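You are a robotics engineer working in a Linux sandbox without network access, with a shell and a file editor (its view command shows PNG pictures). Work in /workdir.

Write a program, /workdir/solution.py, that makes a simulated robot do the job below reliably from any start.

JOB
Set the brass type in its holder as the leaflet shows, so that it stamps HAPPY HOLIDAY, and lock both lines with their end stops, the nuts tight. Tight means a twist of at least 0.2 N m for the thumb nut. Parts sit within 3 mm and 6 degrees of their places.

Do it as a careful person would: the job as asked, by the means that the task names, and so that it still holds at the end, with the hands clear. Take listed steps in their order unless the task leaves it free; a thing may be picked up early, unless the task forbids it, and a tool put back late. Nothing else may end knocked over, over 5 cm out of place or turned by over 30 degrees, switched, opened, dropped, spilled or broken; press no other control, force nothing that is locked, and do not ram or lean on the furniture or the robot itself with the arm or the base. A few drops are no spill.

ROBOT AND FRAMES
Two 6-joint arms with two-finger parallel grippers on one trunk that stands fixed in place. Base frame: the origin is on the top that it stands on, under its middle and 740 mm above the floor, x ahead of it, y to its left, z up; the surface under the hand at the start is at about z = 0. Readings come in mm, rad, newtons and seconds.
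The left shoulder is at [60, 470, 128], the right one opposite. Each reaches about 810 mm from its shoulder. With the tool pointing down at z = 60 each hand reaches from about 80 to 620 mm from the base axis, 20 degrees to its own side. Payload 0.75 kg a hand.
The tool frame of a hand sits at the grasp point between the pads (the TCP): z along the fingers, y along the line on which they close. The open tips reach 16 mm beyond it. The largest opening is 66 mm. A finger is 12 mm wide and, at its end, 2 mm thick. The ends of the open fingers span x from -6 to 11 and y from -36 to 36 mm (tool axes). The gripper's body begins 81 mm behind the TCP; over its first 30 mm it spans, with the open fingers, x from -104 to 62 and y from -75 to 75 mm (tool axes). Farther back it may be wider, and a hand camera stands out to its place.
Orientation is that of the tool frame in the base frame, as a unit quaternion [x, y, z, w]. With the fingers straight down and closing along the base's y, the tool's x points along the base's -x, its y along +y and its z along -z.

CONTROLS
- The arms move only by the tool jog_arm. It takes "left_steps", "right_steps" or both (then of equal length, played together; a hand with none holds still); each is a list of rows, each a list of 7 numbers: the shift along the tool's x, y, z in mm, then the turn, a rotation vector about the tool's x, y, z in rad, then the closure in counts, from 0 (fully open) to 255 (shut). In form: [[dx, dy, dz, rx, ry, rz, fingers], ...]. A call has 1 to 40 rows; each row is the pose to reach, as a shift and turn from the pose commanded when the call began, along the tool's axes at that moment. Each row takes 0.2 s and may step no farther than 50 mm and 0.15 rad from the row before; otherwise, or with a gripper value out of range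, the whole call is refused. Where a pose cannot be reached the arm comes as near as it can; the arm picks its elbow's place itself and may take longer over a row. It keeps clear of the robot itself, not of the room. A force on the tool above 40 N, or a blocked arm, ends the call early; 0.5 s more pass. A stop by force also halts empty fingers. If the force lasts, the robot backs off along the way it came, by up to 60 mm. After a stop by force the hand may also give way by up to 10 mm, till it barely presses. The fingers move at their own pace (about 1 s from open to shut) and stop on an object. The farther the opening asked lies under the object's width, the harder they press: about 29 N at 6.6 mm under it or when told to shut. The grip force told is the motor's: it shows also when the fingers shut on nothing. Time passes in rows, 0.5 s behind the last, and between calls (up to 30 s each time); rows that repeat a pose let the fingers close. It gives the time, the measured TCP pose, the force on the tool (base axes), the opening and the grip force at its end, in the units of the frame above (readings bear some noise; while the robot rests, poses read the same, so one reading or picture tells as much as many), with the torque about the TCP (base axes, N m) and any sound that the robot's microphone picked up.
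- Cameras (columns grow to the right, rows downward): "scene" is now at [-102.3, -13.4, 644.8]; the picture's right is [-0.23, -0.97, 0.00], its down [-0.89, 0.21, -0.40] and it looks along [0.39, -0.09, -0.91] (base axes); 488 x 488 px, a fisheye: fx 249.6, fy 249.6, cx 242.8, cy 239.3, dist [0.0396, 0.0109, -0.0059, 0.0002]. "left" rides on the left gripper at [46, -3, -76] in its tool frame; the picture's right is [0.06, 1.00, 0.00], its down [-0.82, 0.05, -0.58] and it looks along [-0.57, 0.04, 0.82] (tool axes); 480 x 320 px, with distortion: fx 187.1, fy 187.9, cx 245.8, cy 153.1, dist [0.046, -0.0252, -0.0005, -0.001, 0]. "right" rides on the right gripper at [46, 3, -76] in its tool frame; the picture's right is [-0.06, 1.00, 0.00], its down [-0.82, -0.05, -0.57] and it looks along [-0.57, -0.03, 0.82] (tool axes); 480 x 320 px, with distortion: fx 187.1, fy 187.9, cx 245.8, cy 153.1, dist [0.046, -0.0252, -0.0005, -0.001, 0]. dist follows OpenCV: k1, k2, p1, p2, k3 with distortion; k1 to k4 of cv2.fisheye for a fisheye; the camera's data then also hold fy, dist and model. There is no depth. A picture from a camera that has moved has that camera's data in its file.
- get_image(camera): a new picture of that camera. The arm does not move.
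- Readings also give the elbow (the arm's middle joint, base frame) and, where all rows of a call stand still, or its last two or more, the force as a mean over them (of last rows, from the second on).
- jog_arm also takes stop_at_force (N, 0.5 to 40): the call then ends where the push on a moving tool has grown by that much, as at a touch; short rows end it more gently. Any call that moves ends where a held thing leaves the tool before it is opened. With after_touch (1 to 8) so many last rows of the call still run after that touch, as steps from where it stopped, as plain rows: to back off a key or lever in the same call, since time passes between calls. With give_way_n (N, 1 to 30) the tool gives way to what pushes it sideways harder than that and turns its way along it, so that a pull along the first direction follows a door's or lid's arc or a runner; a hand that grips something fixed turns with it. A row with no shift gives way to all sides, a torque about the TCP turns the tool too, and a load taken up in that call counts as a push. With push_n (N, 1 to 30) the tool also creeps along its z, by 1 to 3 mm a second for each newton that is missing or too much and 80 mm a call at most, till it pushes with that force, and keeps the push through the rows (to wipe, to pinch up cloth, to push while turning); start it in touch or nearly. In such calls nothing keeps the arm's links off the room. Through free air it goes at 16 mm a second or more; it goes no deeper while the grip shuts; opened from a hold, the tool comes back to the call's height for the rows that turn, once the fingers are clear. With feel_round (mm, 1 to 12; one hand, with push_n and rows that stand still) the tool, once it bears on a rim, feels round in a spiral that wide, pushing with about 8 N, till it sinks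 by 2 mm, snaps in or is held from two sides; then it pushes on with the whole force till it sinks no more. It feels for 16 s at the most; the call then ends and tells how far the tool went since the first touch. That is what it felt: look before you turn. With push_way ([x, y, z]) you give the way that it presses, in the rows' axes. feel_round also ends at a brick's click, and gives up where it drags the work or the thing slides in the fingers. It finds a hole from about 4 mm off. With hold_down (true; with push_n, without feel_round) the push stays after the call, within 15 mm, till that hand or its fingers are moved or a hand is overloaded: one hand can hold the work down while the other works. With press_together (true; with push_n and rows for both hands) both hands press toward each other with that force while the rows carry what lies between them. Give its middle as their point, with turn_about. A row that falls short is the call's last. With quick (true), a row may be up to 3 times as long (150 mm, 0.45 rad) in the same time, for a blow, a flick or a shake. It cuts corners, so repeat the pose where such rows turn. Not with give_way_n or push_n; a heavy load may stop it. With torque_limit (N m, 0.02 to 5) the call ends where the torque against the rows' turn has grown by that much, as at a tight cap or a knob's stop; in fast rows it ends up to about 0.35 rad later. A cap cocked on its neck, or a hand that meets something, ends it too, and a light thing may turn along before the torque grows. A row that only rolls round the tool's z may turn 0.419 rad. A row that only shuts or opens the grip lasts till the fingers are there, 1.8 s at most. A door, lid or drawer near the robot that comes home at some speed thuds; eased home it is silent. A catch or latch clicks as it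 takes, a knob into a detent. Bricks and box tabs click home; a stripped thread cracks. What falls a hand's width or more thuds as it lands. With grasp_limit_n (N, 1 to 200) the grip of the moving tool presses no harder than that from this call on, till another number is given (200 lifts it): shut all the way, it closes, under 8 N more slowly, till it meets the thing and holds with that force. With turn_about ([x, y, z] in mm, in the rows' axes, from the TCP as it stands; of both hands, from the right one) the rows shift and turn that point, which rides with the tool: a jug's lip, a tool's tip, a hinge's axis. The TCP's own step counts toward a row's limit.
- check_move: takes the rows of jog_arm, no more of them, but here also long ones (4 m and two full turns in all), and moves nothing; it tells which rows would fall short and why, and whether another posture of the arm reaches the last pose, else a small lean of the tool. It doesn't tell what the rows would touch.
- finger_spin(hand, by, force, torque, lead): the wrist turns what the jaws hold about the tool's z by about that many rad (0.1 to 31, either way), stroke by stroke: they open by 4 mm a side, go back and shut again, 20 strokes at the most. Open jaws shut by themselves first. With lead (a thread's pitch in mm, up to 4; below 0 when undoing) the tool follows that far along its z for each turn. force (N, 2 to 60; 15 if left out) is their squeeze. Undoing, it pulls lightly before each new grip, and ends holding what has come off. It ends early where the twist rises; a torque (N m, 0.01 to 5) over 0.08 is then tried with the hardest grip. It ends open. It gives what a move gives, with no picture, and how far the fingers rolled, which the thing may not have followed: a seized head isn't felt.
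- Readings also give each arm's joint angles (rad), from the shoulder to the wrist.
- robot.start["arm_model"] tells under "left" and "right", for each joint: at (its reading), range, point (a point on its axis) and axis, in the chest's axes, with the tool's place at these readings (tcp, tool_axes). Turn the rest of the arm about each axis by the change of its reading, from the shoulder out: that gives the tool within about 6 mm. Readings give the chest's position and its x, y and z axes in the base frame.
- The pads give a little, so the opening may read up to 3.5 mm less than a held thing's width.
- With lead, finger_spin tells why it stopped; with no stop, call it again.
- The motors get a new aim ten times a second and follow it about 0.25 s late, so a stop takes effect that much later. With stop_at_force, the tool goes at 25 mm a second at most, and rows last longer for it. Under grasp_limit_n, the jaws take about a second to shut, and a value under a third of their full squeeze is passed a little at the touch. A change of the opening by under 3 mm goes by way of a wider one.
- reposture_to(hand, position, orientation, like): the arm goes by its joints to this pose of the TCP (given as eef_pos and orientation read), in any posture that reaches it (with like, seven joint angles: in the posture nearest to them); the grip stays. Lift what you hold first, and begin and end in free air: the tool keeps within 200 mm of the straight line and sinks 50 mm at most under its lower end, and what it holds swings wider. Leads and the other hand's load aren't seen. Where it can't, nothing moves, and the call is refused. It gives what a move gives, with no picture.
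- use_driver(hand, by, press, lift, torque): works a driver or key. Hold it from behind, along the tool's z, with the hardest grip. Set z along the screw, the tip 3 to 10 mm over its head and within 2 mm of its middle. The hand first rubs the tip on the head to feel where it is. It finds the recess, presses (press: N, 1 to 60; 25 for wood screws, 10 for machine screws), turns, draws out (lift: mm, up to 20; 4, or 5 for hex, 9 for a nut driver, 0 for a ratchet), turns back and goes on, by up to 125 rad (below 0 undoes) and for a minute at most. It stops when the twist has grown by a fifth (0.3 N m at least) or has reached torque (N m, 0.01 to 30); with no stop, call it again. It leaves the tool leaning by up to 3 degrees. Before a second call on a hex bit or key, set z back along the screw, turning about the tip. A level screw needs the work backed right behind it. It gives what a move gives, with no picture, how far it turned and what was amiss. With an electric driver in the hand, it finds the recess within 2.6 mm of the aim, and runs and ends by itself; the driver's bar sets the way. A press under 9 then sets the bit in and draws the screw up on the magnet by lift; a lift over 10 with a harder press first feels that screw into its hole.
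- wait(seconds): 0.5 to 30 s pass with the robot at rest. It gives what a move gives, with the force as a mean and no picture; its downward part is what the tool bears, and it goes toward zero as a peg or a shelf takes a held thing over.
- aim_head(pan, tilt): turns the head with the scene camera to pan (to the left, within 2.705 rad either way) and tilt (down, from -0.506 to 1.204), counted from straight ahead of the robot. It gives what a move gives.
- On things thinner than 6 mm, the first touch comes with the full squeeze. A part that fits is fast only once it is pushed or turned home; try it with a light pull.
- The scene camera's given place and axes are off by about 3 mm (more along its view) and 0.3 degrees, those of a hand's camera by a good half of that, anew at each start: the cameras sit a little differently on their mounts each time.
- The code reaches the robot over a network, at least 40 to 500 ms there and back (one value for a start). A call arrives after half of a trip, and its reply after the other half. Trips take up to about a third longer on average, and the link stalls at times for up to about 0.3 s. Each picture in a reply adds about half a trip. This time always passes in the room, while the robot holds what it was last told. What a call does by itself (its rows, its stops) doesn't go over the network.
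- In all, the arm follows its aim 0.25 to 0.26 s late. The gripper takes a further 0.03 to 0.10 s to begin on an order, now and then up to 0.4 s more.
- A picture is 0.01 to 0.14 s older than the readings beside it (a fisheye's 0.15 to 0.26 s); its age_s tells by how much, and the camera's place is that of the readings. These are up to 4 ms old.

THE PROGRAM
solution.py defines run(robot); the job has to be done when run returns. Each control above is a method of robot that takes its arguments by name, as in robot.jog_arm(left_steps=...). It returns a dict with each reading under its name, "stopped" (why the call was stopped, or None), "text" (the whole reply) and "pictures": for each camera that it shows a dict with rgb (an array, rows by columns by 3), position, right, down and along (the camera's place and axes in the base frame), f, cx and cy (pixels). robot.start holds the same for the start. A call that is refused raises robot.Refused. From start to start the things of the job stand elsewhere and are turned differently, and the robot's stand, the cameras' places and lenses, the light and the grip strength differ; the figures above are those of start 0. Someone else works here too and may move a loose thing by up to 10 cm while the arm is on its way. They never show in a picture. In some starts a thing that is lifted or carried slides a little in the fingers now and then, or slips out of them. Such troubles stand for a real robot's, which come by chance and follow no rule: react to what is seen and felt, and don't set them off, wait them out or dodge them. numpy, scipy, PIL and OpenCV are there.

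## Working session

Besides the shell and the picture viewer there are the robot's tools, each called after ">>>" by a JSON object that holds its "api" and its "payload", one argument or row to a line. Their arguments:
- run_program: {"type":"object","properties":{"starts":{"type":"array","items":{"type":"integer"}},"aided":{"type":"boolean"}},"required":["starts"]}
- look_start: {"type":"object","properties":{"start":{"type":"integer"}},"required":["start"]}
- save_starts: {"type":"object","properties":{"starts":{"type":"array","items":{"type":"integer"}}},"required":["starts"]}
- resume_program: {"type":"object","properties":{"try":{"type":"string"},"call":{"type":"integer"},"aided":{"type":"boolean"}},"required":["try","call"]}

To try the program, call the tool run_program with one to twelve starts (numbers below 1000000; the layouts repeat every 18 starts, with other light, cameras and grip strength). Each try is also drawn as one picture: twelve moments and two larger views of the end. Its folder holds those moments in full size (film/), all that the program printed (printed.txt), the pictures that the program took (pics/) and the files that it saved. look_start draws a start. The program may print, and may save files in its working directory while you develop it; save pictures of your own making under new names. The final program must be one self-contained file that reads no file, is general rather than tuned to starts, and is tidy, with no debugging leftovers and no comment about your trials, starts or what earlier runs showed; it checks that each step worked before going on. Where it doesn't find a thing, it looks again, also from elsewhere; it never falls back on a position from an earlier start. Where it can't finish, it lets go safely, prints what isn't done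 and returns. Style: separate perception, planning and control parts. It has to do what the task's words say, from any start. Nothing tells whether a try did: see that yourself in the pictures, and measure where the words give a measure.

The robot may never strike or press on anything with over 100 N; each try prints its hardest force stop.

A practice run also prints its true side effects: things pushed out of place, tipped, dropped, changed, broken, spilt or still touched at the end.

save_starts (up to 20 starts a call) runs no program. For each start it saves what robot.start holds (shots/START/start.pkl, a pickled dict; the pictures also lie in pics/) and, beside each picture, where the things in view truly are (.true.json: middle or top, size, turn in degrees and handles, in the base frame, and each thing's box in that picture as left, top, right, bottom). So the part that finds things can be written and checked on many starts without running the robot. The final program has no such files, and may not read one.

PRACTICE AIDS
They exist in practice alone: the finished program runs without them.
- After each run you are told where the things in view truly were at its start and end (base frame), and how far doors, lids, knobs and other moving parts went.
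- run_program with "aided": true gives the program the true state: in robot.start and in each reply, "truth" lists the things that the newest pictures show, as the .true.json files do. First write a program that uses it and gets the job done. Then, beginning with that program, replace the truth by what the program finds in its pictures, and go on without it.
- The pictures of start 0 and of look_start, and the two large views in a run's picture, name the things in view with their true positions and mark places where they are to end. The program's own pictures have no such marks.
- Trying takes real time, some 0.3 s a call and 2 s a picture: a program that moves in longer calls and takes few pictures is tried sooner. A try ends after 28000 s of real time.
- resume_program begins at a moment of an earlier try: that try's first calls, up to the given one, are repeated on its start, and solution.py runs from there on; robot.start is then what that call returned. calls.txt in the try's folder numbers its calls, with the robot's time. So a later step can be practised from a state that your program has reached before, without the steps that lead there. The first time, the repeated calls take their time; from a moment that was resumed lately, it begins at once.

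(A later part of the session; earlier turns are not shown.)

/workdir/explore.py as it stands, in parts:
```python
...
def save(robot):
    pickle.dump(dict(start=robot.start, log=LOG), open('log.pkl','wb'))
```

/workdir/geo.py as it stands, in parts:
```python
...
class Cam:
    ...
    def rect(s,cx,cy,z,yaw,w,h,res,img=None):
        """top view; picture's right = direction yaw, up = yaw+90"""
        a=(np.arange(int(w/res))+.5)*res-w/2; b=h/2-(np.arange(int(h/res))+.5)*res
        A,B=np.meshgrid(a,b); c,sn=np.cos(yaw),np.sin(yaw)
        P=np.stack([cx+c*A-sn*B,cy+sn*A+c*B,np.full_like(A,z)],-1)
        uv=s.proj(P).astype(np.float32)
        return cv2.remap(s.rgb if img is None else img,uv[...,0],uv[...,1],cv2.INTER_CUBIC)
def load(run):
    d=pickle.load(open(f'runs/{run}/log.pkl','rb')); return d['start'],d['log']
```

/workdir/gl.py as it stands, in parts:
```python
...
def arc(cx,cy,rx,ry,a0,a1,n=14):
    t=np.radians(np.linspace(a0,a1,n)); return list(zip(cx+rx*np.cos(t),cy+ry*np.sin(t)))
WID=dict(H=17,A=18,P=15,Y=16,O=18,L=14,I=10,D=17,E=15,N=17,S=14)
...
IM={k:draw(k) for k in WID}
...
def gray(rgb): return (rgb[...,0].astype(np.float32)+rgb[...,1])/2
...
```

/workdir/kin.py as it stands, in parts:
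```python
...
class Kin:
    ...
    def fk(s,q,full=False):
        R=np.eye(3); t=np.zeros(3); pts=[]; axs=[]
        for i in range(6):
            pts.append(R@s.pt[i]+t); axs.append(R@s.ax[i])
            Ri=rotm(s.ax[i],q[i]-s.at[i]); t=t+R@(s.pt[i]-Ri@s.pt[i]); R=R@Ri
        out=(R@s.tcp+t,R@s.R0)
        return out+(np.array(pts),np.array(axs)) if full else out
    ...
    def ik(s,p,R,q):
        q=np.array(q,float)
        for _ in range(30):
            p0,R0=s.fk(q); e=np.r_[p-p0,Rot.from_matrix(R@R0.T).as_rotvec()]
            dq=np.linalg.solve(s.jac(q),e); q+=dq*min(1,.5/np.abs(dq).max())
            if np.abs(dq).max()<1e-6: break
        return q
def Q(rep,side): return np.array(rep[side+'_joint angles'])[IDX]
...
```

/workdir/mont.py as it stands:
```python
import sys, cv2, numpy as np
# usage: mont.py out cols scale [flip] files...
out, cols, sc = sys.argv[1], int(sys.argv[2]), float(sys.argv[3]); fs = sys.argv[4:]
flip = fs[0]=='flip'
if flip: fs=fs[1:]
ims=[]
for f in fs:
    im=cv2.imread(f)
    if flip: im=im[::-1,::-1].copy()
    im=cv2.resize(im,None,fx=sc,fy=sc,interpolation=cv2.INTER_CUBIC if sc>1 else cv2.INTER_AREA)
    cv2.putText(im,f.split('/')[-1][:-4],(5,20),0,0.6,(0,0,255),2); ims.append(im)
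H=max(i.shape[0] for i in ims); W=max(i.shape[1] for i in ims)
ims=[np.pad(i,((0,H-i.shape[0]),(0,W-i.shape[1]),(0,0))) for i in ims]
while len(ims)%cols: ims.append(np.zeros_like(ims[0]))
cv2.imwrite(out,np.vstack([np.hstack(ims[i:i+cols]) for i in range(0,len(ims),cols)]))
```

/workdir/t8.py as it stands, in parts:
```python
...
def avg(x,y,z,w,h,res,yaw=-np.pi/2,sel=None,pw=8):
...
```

View /workdir/v/a.png

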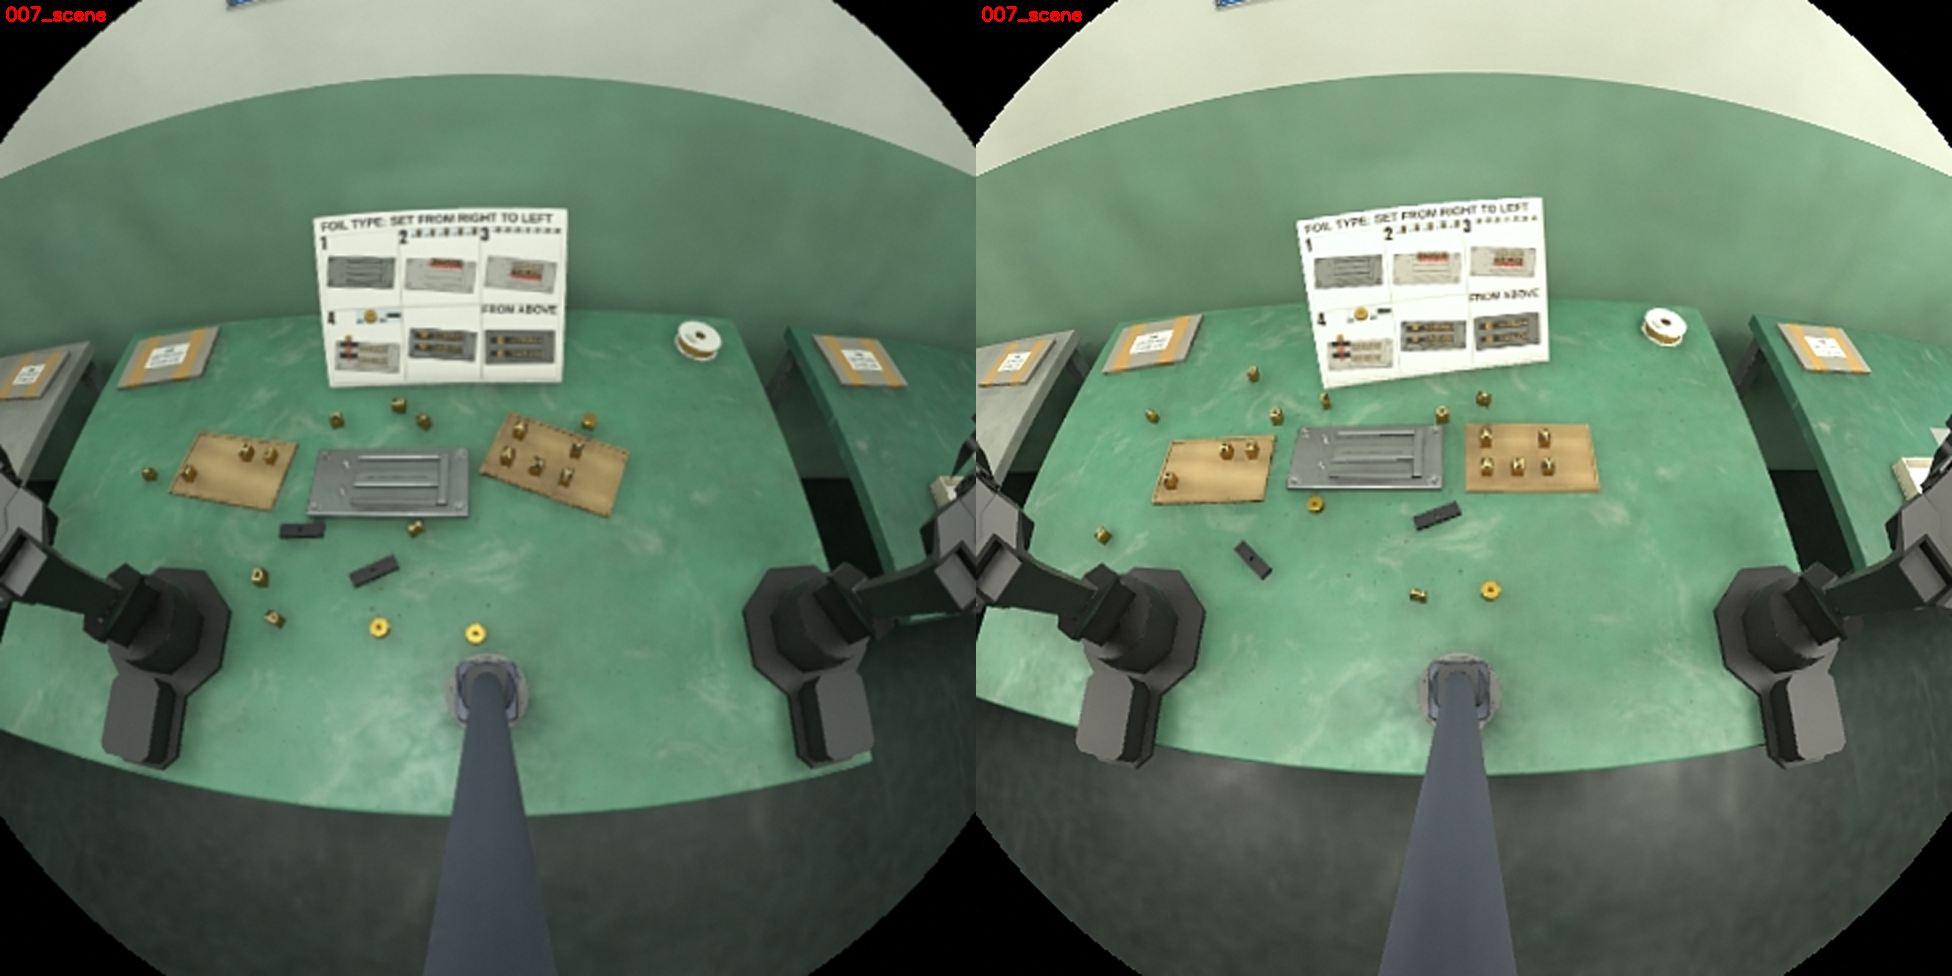

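```bash
cd /workdir && python3 mont.py v/a.png 4 1 $(ls runs/005_start0/pics/*_left.png | sed -n '2,21p')
```

```text
(no output)
```

View /workdir/v/a.png

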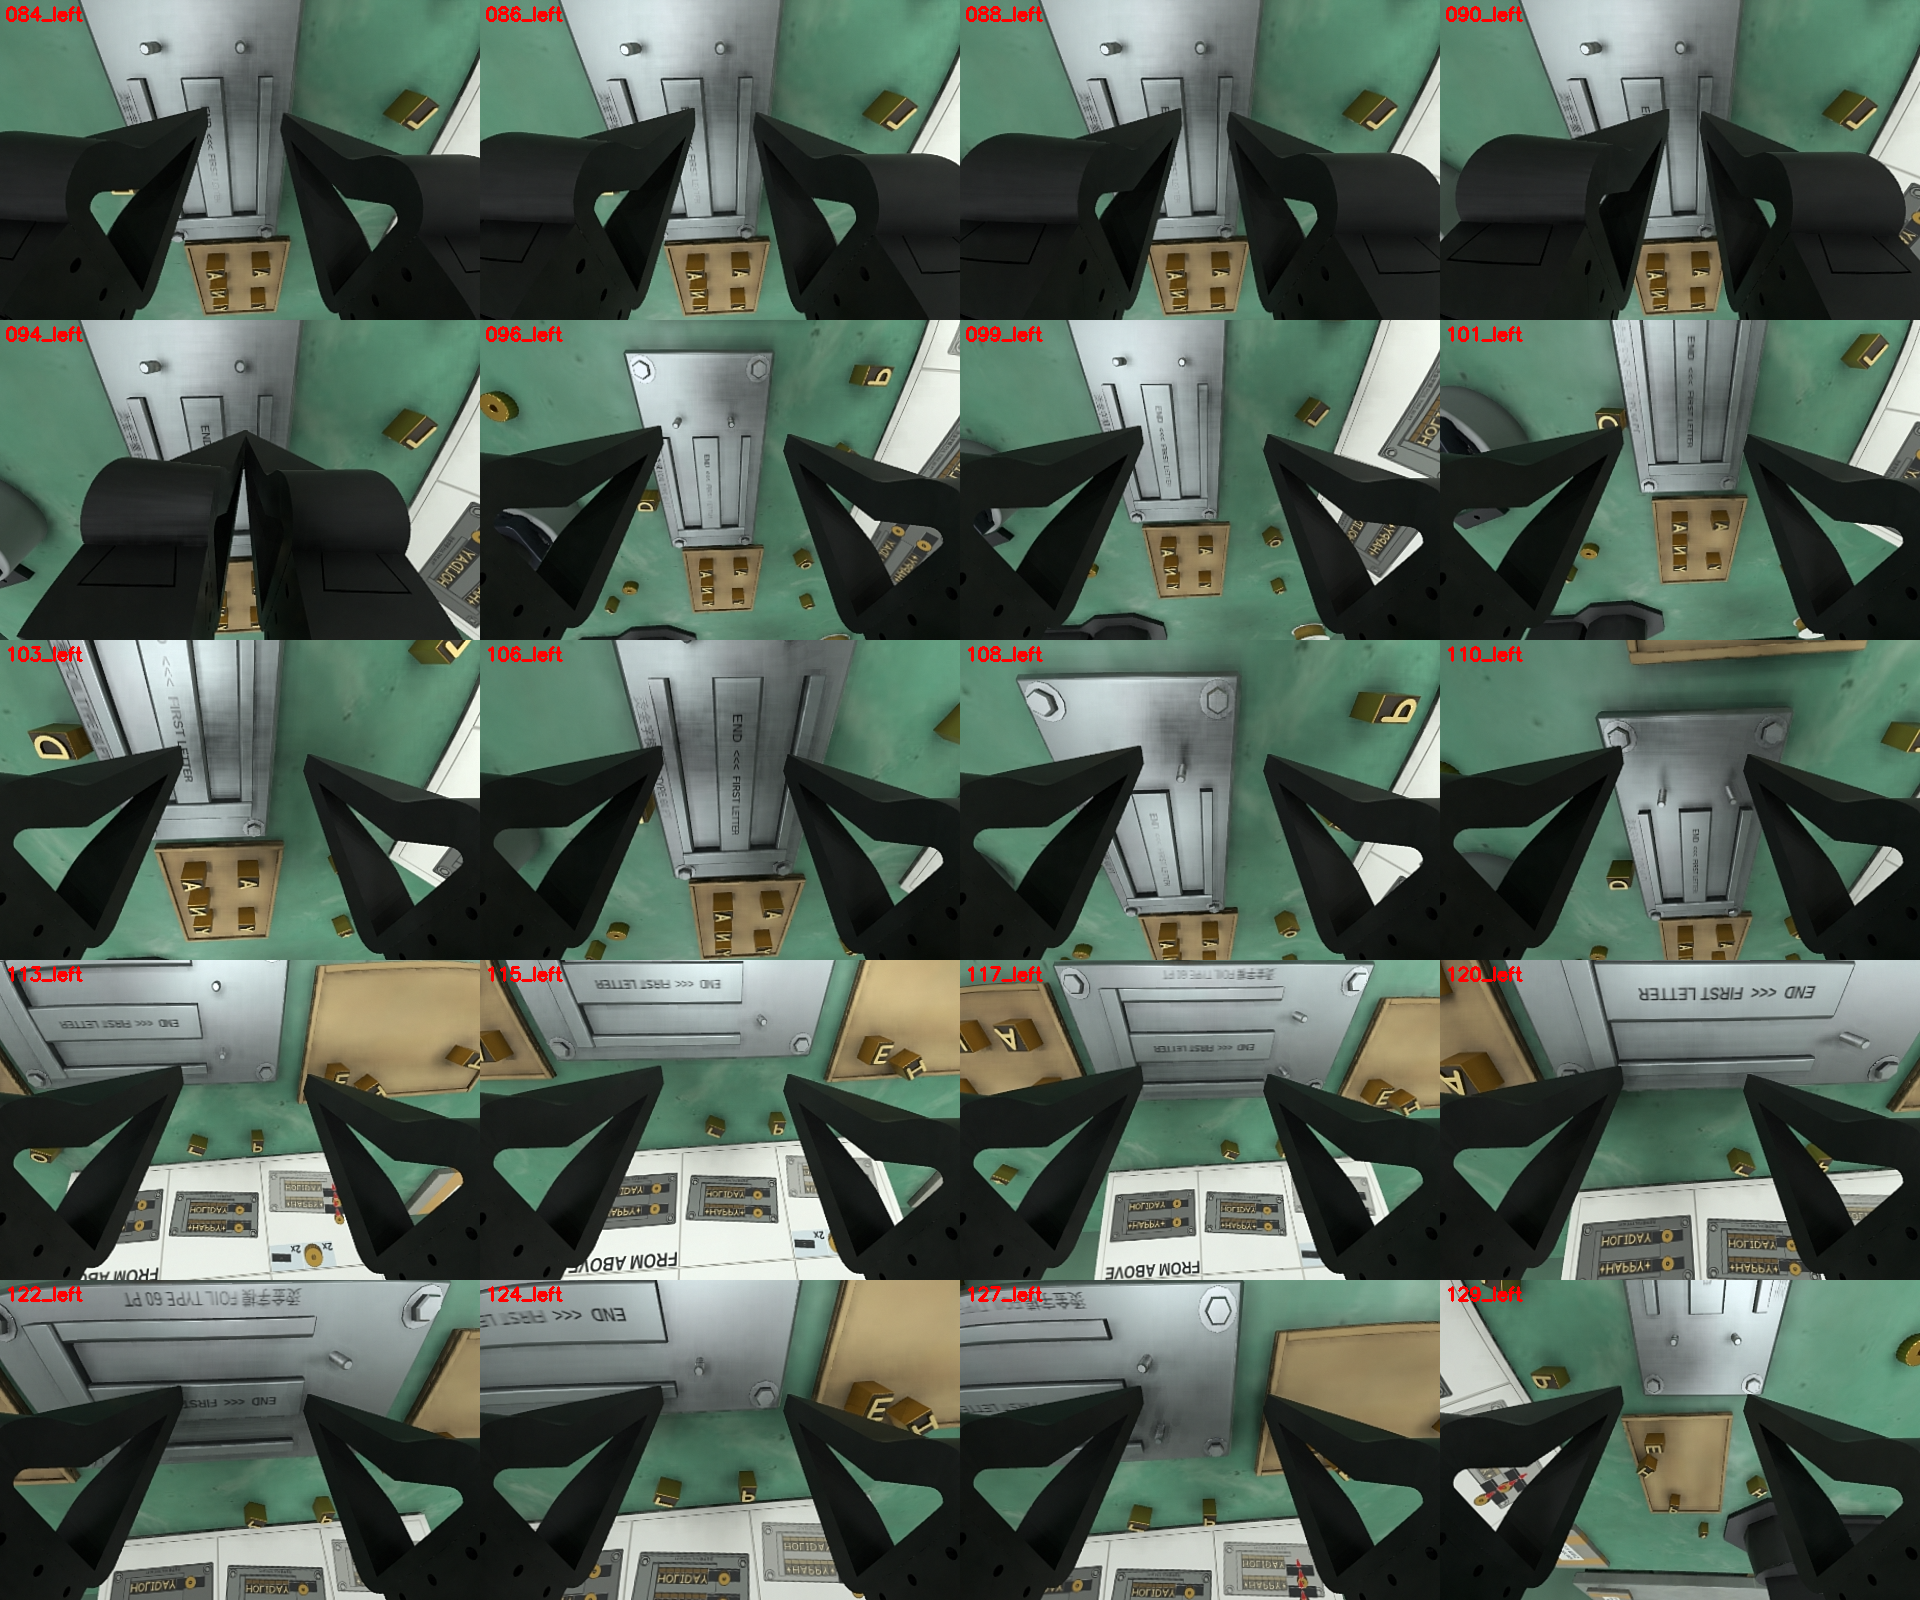

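```bash
cd /workdir && cat t8.py && cat > t10.py <<'E'
from cal import *
P,OBS,X=pickle.load(open('cal0.pkl','rb'))
acc={}
for i,k,pos,yaw in OBS:
    c=P[i]['cam']; d=np.linalg.norm(c.p-pos)
    if d>175: continue
    im=c.rect(pos[0],pos[1],pos[2]-0.0,yaw,26,28,0.1,gray(c.rgb))
    m=im[40:-40,60:-60]; lo,hi=np.percentile(m,[10,95]); acc.setdefault(k,[]).append(((im-lo)/(hi-lo),(100/d)**4))
T=[]
for k in acc:
    a=sum(i*w for i,w in acc[k])/sum(w for i,w in acc[k]); print(k,len(acc[k]))
    v=cv2.cvtColor(np.clip(a*230,0,255).astype(np.uint8),cv2.COLOR_GRAY2BGR)
    m=IM[k][20:300,30:290]; cs,_=cv2.findContours((m>.5).astype(np.uint8),cv2.RETR_LIST,cv2.CHAIN_APPROX_NONE); v2=v.copy(); cv2.drawContours(v2,cs,-1,(0,0,255),1)
    T.append(v2)
while len(T)%6: T.append(T[0]*0)
cv2.imwrite('v/a.png',np.vstack([np.hstack(T[i:i+6]) for i in range(0,len(T),6)]))
E
python3 t10.py
```

```text
from cal import *
P,OBS,X=pickle.load(open('cal0.pkl','rb'))
H=[e for e in P if e['tag']=='holder']
def avg(x,y,z,w,h,res,yaw=-np.pi/2,sel=None,pw=8):
    A=0;W=0
    for e in H:
        c=e['cam']; g=gray(c.rgb); dark=cv2.dilate((cv2.morphologyEx((g<45).astype(np.uint8),cv2.MORPH_OPEN,np.ones((7,7),np.uint8))),np.ones((7,7),np.uint8))
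        ok=c.rect(x,y,z,yaw,w,h,res,cv2.GaussianBlur(np.pad(1-dark[4:-4,4:-4],4).astype(np.float32),(0,0),2))**4
        a=(np.arange(int(w/res))+.5)*res-w/2; b=h/2-(np.arange(int(h/res))+.5)*res; a,b=np.meshgrid(a,b)
        d=np.sqrt((x+b-c.p[0])**2+(y-a-c.p[1])**2+(z-c.p[2])**2)
        wt=ok*((c.p[2]-z)/d)**pw*(120/d)**2
        im=c.rect(x,y,z,yaw,w,h,res,np.log(g+5)-cv2.GaussianBlur(np.log(np.maximum(g,70)+5),(0,0),8)); A=A+wt*im; W=W+wt
    return np.clip(150+300*A/(W+1e-9),0,255).astype(np.uint8)
if __name__=='__main__':
    ims=[avg(219,70,z,270,130,.15) for z in (18,12)]
    cv2.imwrite('v/a.png',np.vstack(ims))
E 12
H 11
P 12
D 3
L 5
S 4
O 5
A 9
N 5
Y 8
I 4
```

View /workdir/v/a.png

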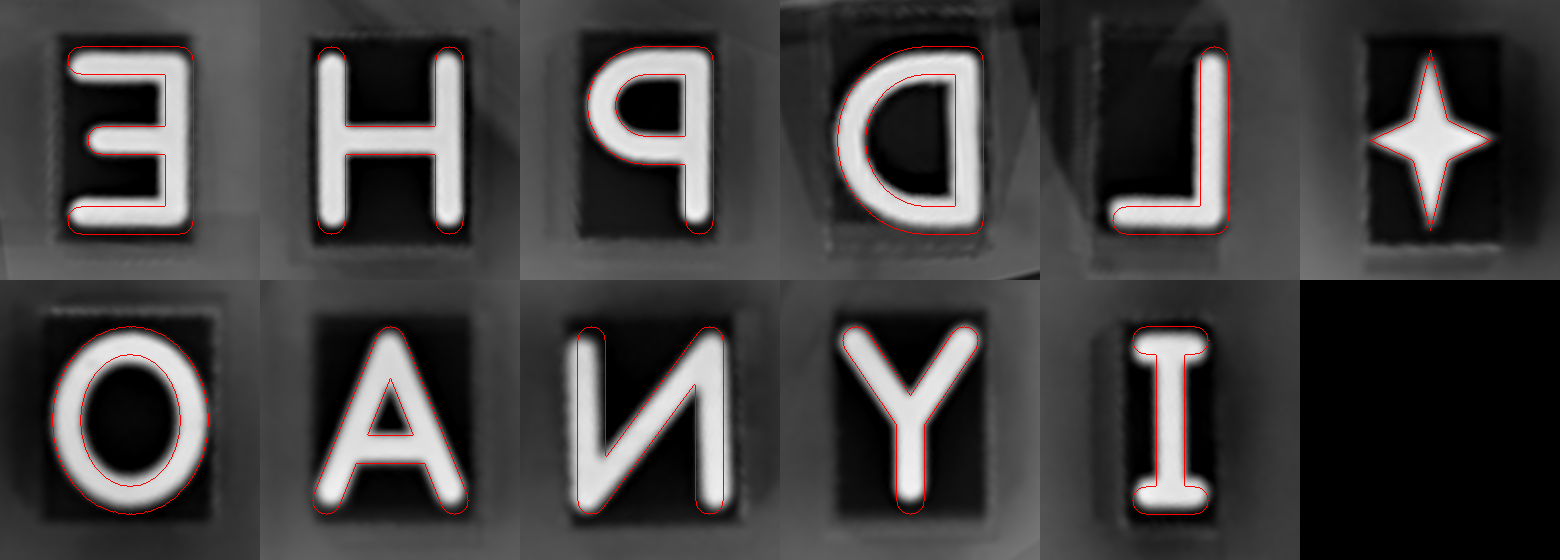

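```bash
cd /workdir && cat > t11.py <<'E'
from cal import *
from scipy.special import erf
P,OBS,X=pickle.load(open('cal0.pkl','rb'))
acc={}
for i,k,pos,yaw in OBS:
    c=P[i]['cam']; d=np.linalg.norm(c.p-pos)
    if d>175: continue
    im=c.rect(pos[0],pos[1],pos[2]-0.0,yaw,26,28,0.2,gray(c.rgb)**2.2)
    m=im[20:-20,30:-30]; lo,hi=np.percentile(m,[10,95]); acc.setdefault(k,[]).append(((np.maximum(im,0)**(1/2.2)-lo**(1/2.2))/(hi**(1/2.2)-lo**(1/2.2)),(100/d)**4))
x=(np.arange(130)+.5)*.2-13; y=14-(np.arange(140)+.5)*.2; XX,YY=np.meshgrid(x,y)
def dist(pl,X,Y):
    d=np.full(X.shape,99.)
    for s in pl:
        for a,b in zip(s[:-1],s[1:]):
            a=np.array(a);e=np.array(b)-a; t=np.clip(((X-a[0])*e[0]+(Y-a[1])*e[1])/(e@e+1e-9),0,1); d=np.minimum(d,np.hypot(X-a[0]-t*e[0],Y-a[1]-t*e[1]))
    return d
M=dict(H=(lambda a,h:[[(-a,-h),(-a,h)],[(a,-h),(a,h)],[(-a,0),(a,0)]],[]),
A=(lambda a,h,b:[[(-a,-h),(0,h),(a,-h)],[(-a*(h-b)/2/h,b),(a*(h-b)/2/h,b)]],[-2.8]),
P=(lambda a,h,b,r:[[(a,-h),(a,h)]+arc(-a+r,(h+b)/2,r,(h-b)/2,90,270)+[(a,b)]],[-1,4.2]),
Y=(lambda a,h,b:[[(-a,h),(0,b),(a,h)],[(0,b),(0,-h)]],[0]),
O=(lambda a,h:[arc(0,0,a,h,0,360,33)],[]),
L=(lambda a,h:[[(a,h),(a,-h),(-a,-h)]],[]),
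I=(lambda a,h:[[(0,h),(0,-h)],[(-a,h),(a,h)],[(-a,-h),(a,-h)]],[]),
D=(lambda a,h,r:[[(a,-h),(a,h)]+arc(-a+r,0,r,h,90,270,19)+[(a,-h)]],[7.5]),
E=(lambda a,h,b:[[(-a,h),(a,h),(a,-h),(-a,-h)],[(a,0),(b,0)]],[-3]),
N=(lambda a,h:[[(a,-h),(a,h),(-a,-h),(-a,h)]],[]))
for k in acc:
    im=sum(i*w for i,w in acc[k])/sum(w for i,w in acc[k]); m=(abs(XX)<WID[k]/2-.5)&(abs(YY)<10)
    def res(p):
        X,Y=XX[m]-p[0],YY[m]-p[1]
        if k=='S':
            a,h,bx,by=p[6:]; X,Y=abs(X),abs(Y); d=dist([[(0,h),(bx,by),(a,0)]],X,Y); ins=(Y<h+(by-h)*X/bx)|(X<a+(bx-a)*Y/by); d=np.where(ins,-d,d)+p[2]/2
        else: d=dist(M[k][0](*p[6:]),X,Y)
        return p[4]+p[5]*.5*(1+erf((p[2]/2-d)/p[3]/1.414))-im[m]
    r=least_squares(res,[0,0,3,.4,0,1]+([6.5,9,2,2.2] if k=='S' else [WID[k]/2-2.5,7.3]+M[k][1]))
    print(k,WID[k],'off',r.x[:2],'sw,sig',r.x[2:4],'shape',r.x[6:],'rms %.3f'%np.sqrt(np.mean(r.fun**2)))
E
python3 t11.py; python3 - <<'E'
import sys; sys.path.insert(0,'/workdir')
import os; os.chdir('/workdir')
from t8 import *
a=avg(219,40,18,120,16,.07); b=avg(219,70,12,270,130,.16)
print(a.shape,b.shape)
cv2.imwrite('v/a.png',np.vstack([a[:,:1687],b]))
E
```

```text
E 15 off [-0.07  0.01] sw,sig [2.81 0.31] shape [ 4.5   7.24 -2.67] rms 0.076
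H 17 off [-0.  0.] sw,sig [2.8  0.29] shape [5.76 7.22] rms 0.045
P 15 off [-0.15  0.33] sw,sig [2.81 0.28] shape [ 4.73  7.23 -1.17  4.77] rms 0.058
D 17 off [-0.26 -0.02] sw,sig [2.85 0.32] shape [5.78 7.25 7.74] rms 0.079
L 14 off [-0.2  -0.12] sw,sig [2.92 0.42] shape [4.31 7.19] rms 0.076
S 14 off [ 0.03 -0.  ] sw,sig [-963.09    0.43] shape [6.16 8.47 1.99 1.99] rms 0.049
O 18 off [0.01 0.04] sw,sig [2.92 0.4 ] shape [6.23 7.21] rms 0.037
A 18 off [0.02 0.05] sw,sig [2.87 0.38] shape [ 5.98  7.15 -2.84] rms 0.062
N 17 off [-0.07 -0.33] sw,sig [2.88 0.43] shape [6.49 7.33] rms 0.069
Y 16 off [-0.03  0.6 ] sw,sig [2.89 0.36] shape [ 5.48  7.23 -0.72] rms 0.051
I 10 off [ 0.05 -0.09] sw,sig [2.9 0.4] shape [2.14 7.2 ] rms 0.043
(228, 1714) (812, 1687)
```

View /workdir/v/a.png

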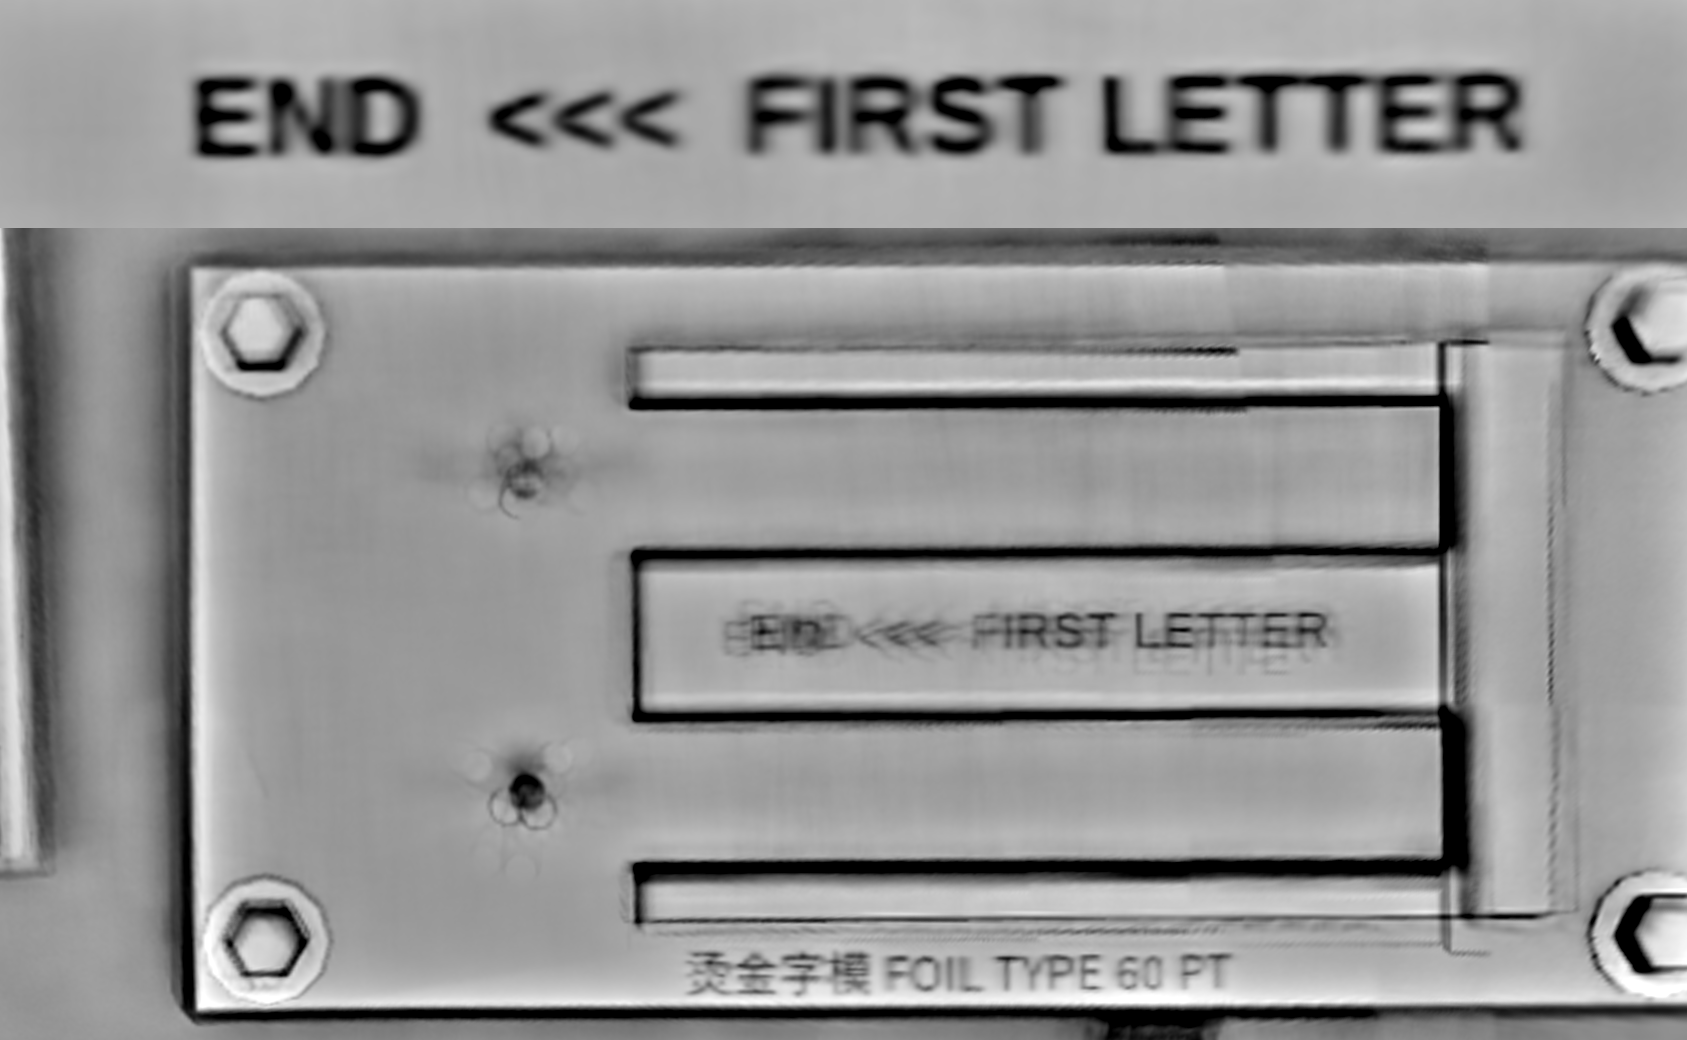

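```bash
cd /workdir && cat > t12.py <<'E'
from t8 import *
yaw=-np.pi/2+np.radians(.33)
def top(u,v,z,w,h,res,o=np.array([219.0,-26.0]),**kw):
    e=np.array([np.cos(yaw),np.sin(yaw)]); n=np.array([-e[1],e[0]]); c=o+u*e+v*n
    return avg(c[0],c[1],z,w,h,res,yaw,**kw)
def cen(p,res,x0,lo,hi,sg=1):
    x=x0+sg*(np.arange(len(p))+.5)*res; m=(x>lo)&(x<hi); w=np.maximum(np.median(p[m])-p[m]-8,0); return (x[m]*w).sum()/w.sum()
if __name__=='__main__':
    for u in (-120,-90,-60,-30,-12):
        p=top(u,0,12,14,130,.1).astype(float).mean(1); print(u,[round(cen(p,.1,65,c-3,c+3,-1),2) for c in (36.4,13.6,-13.6,-36.4)])
    ims=[]
    a=top(-65,0,18,110,12,.06); 
    v=cv2.cvtColor(a,cv2.COLOR_GRAY2BGR); v=np.pad(v,((0,40),(0,0),(0,0)),constant_values=255)
    for u in range(-119,-10):
        x=int((u+120)/.06); cv2.line(v,(x,195),(x,205 if u%5 else 215),(0,0,255),1)
        if u%5==0: cv2.putText(v,str(u),(x-18,232),0,.5,(0,0,255),1)
    for q in (-3,0,3): y=int((6-q)/.06); cv2.line(v,(0,y),(60,y),(0,0,255),1)
    ims.append(v)
    row=[]
    for z in (12,24,28,30,32):
        for vv in (25,-25):
            s=cv2.cvtColor(top(-146.5,vv,z,18,18,.1,pw=3),cv2.COLOR_GRAY2BGR); cv2.circle(s,(90,90),30,(0,0,255),1); row.append(s)
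    r=np.hstack(row); ims.append(np.pad(r,((0,0),(0,v.shape[1]-r.shape[1]),(0,0))))
    row=[]
    for z in (12,18):
        s=cv2.cvtColor(top(0,0,z,45,90,.1),cv2.COLOR_GRAY2BGR); cv2.line(s,(225,0),(225,900),(0,0,255),1); row.append(s)
        s=cv2.cvtColor(top(-129,0,z,45,90,.1),cv2.COLOR_GRAY2BGR); cv2.line(s,(225,0),(225,900),(0,0,255),1); row.append(s)
    r=np.hstack(row); ims.append(np.pad(r,((0,0),(0,v.shape[1]-r.shape[1]),(0,0))))
    cv2.imwrite('v/a.png',np.vstack(ims)); np.save('text.npy',a)
E
python3 t12.py
```

```text
-120 [np.float64(37.63), np.float64(13.4), np.float64(-12.58), np.float64(-36.89)]
-90 [np.float64(37.56), np.float64(13.34), np.float64(-12.66), np.float64(-36.86)]
-60 [np.float64(37.47), np.float64(13.41), np.float64(-12.62), np.float64(-36.98)]
-30 [np.float64(37.4), np.float64(13.37), np.float64(-12.53), np.float64(-37.2)]
-12 [np.float64(37.44), np.float64(13.29), np.float64(-12.78), np.float64(-37.28)]
```

View /workdir/v/a.png

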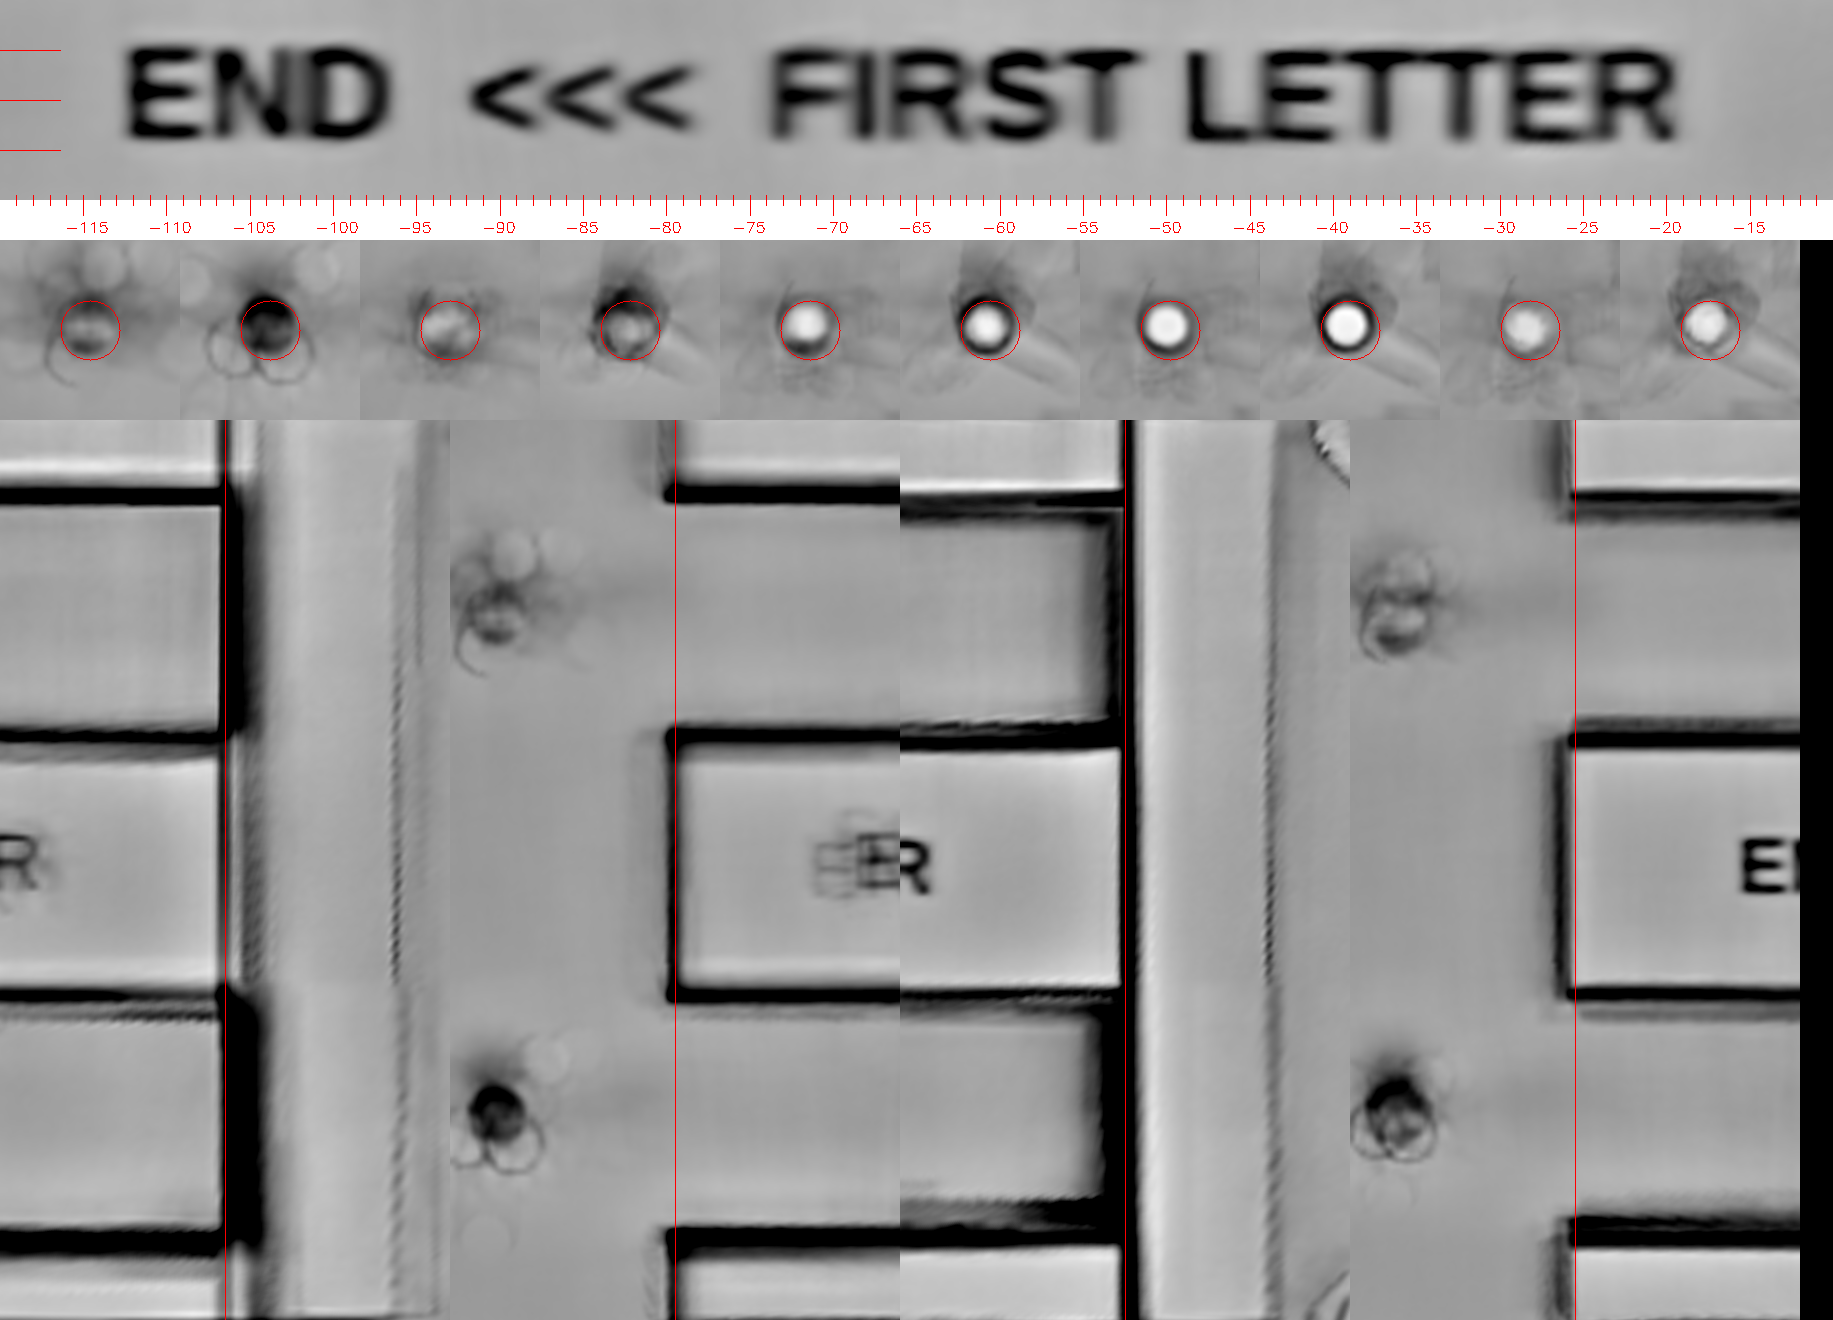

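```bash
cd /workdir && cat > t13.py <<'E'
from kin import *
np.set_printoptions(suppress=True,linewidth=170,precision=3)
st,L=load('004_start0')
print(st['arm_model']['left']); print({k:v for k,v in st['pictures']['left'].items() if k!='rgb'})
for side in('left','right'):
    k=Kin(st,side); p,R,pts,axs=k.fk(np.zeros(6),True); print(side,p,R,pts,axs,sep='\n')
rows=[]
for run in('004_start0','005_start0','006_start4','006_start9'):
    st,L=load(run)
    for side in('left','right'):
        k=Kin(st,side); last=None; A=[]
        for e in L:
            if e['kind']!='move' or e['side']!=side: continue
            q=Q(e['rep'],side); qc=k.ik(e['p'],e['R'],q)
            if last is not None and np.abs(qc-q).max()<.05:
                p,R,pts,axs=k.fk(q,True); rad=np.cross(axs[1],[0,0,1.]); rad*=np.sign(rad@(p-pts[0]))
                A.append(np.r_[np.degrees(qc-q),np.degrees(q-last),(pts[2]-pts[1])@rad,(pts[4]-pts[2])@rad,R[:,2]@rad])
            last=q
        A=np.array(A)
        if len(A)<8: continue
        print(run,side,len(A))
        for j in range(6):
            m=abs(A[:,6+j])>1.5
            if m.sum()<5: continue
            X=np.c_[np.sign(A[m,6+j]),np.ones(m.sum())]
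            if j==1: X=np.c_[X,A[m,12:14]/300]
            if j==2: X=np.c_[X,A[m,13]/300]
            c=np.linalg.lstsq(X,A[m,j],rcond=None)[0]; print('  j',j,m.sum(),c,'rms %.3f'%np.std(X@c-A[m,j]))
E
python3 t13.py
```

```text
{'at': [0.90722, 0.31276, 0.0, 1.02643, 0.0007, 1.81898, 0.90216], 'range': [[-3.05433, 3.05433], [-1.81514, 1.22173], [0.0, 0.0], [0.03491, 3.10669], [-3.05433, 3.05433], [-1.8326, 2.19911], [-3.05433, 3.05433]], 'point': [[60.0, 470.0, -48.0], [60.0, 470.0, 0.0], [60.0, 470.0, 0.0], [151.7, 352.7, 267.2], [271.6, 199.3, 313.1], [331.6, 122.6, 336.1], [330.5, 123.9, 231.3]], 'axis': [[0.0, 0.0, -1.0], [0.7878, 0.6159, 0.0], [0.0, 0.0, 0.0], [0.7878, 0.6159, 0.0], [-0.5995, 0.7667, -0.2296], [0.7879, 0.6158, -0.0006], [0.0106, -0.0126, 0.9999]], 'slides': [False, False, False, False, False, False, False], 'tcp': [329.5, 125.1, 136.3], 'tool_axes': [[-0.9999, 0.0044, 0.0099], [0.0045, 0.9999, 0.0125], [-0.0098, 0.0126, -0.9999]]}
{'position': array([283.8, 121.1, 339.8]), 'right': array([-0.056,  0.998,  0.012]), 'down': array([0.822, 0.039, 0.568]), 'along': array([ 0.566,  0.042, -0.823]), 'f': 187.1, 'cx': 245.8, 'cy': 153.1, 'fy': 187.9, 'dist': array([ 0.046, -0.025, -0.001, -0.001,  0.   ]), 'model': 'radial', 'age_s': 0.033}
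left
[119.383 470.001 927.971]
[[ 1.     0.001 -0.001]
 [-0.001  1.    -0.   ]
 [ 0.001  0.     1.   ]]
[[ 60.    470.     80.   ]
 [ 60.    470.    128.   ]
 [119.453 469.994 428.049]
 [119.47  469.972 628.085]
 [119.437 470.001 728.144]
 [119.401 469.998 832.958]]
[[ 0.  0. -1.]
 [ 0.  1.  0.]
 [ 0.  1. -0.]
 [ 0. -0. -1.]
 [-0.  1. -0.]
 [ 0. -0. -1.]]
right
[ 119.457 -470.012  927.744]
[[ 1.    -0.001 -0.001]
 [ 0.001  1.     0.   ]
 [ 0.001 -0.     1.   ]]
[[  60.    -470.      80.   ]
 [  60.    -470.     128.   ]
 [ 119.528 -469.999  428.05 ]
 [ 119.557 -470.027  628.031]
 [ 119.572 -470.041  728.021]
 [ 119.507 -470.046  832.733]]
[[ 0.  0.  1.]
 [-0.  1.  0.]
 [-0.  1.  0.]
 [-0. -0.  1.]
 [ 0.  1.  0.]
 [ 0.  0.  1.]]
004_start0 left 27
  j 0 19 [ 0.095 -0.073] rms 0.208
  j 1 22 [ 0.459 -0.605 -0.428  0.867] rms 0.184
  j 2 23 [ 0.407  0.995 -1.285] rms 0.113
  j 3 7 [ 0.207 -0.088] rms 0.262
  j 4 20 [0.185 0.184] rms 0.194
  j 5 22 [ 0.195 -0.089] rms 0.331
004_start0 right 36
  j 0 21 [0.082 0.014] rms 0.139
  j 1 33 [ 0.678  0.227 -0.898 -0.111] rms 0.135
  j 2 30 [ 0.411 -2.008  2.255] rms 0.229
  j 3 11 [0.092 0.089] rms 0.358
  j 4 28 [ 0.167 -0.106] rms 0.199
  j 5 30 [ 0.12 -0.07] rms 0.257
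005_start0 left 80
  j 0 28 [ 0.028 -0.011] rms 0.078
  j 1 21 [ 0.756  1.289 -0.922 -1.188] rms 0.154
  j 2 31 [ 0.471 -0.868  0.986] rms 0.220
  j 4 29 [ 0.235 -0.022] rms 0.222
  j 5 25 [ 0.158 -0.162] rms 0.121
006_start4 left 14
  j 0 10 [ 0.239 -0.057] rms 0.192
  j 1 12 [ 0.487 -0.775 -1.128  0.472] rms 0.268
  j 2 14 [ 0.391 -0.061 -0.488] rms 0.309
  j 4 13 [ 0.04  -0.009] rms 0.227
  j 5 11 [0.118 0.033] rms 0.274
006_start4 right 8
  j 1 5 [ 0.699 -0.719  1.617 -1.547] rms 0.030
  j 2 5 [ 0.57  -1.739  1.356] rms 0.142
  j 4 5 [0.301 0.125] rms 0.108
  j 5 8 [0.161 0.03 ] rms 0.208
006_start9 left 10
  j 0 9 [ 0.157 -0.075] rms 0.154
  j 1 10 [ 0.463 -1.677 -0.798  1.497] rms 0.322
  j 2 10 [ 0.401  0.591 -1.297] rms 0.329
  j 4 7 [0.204 0.046] rms 0.180
  j 5 10 [ 0.118 -0.074] rms 0.205
```

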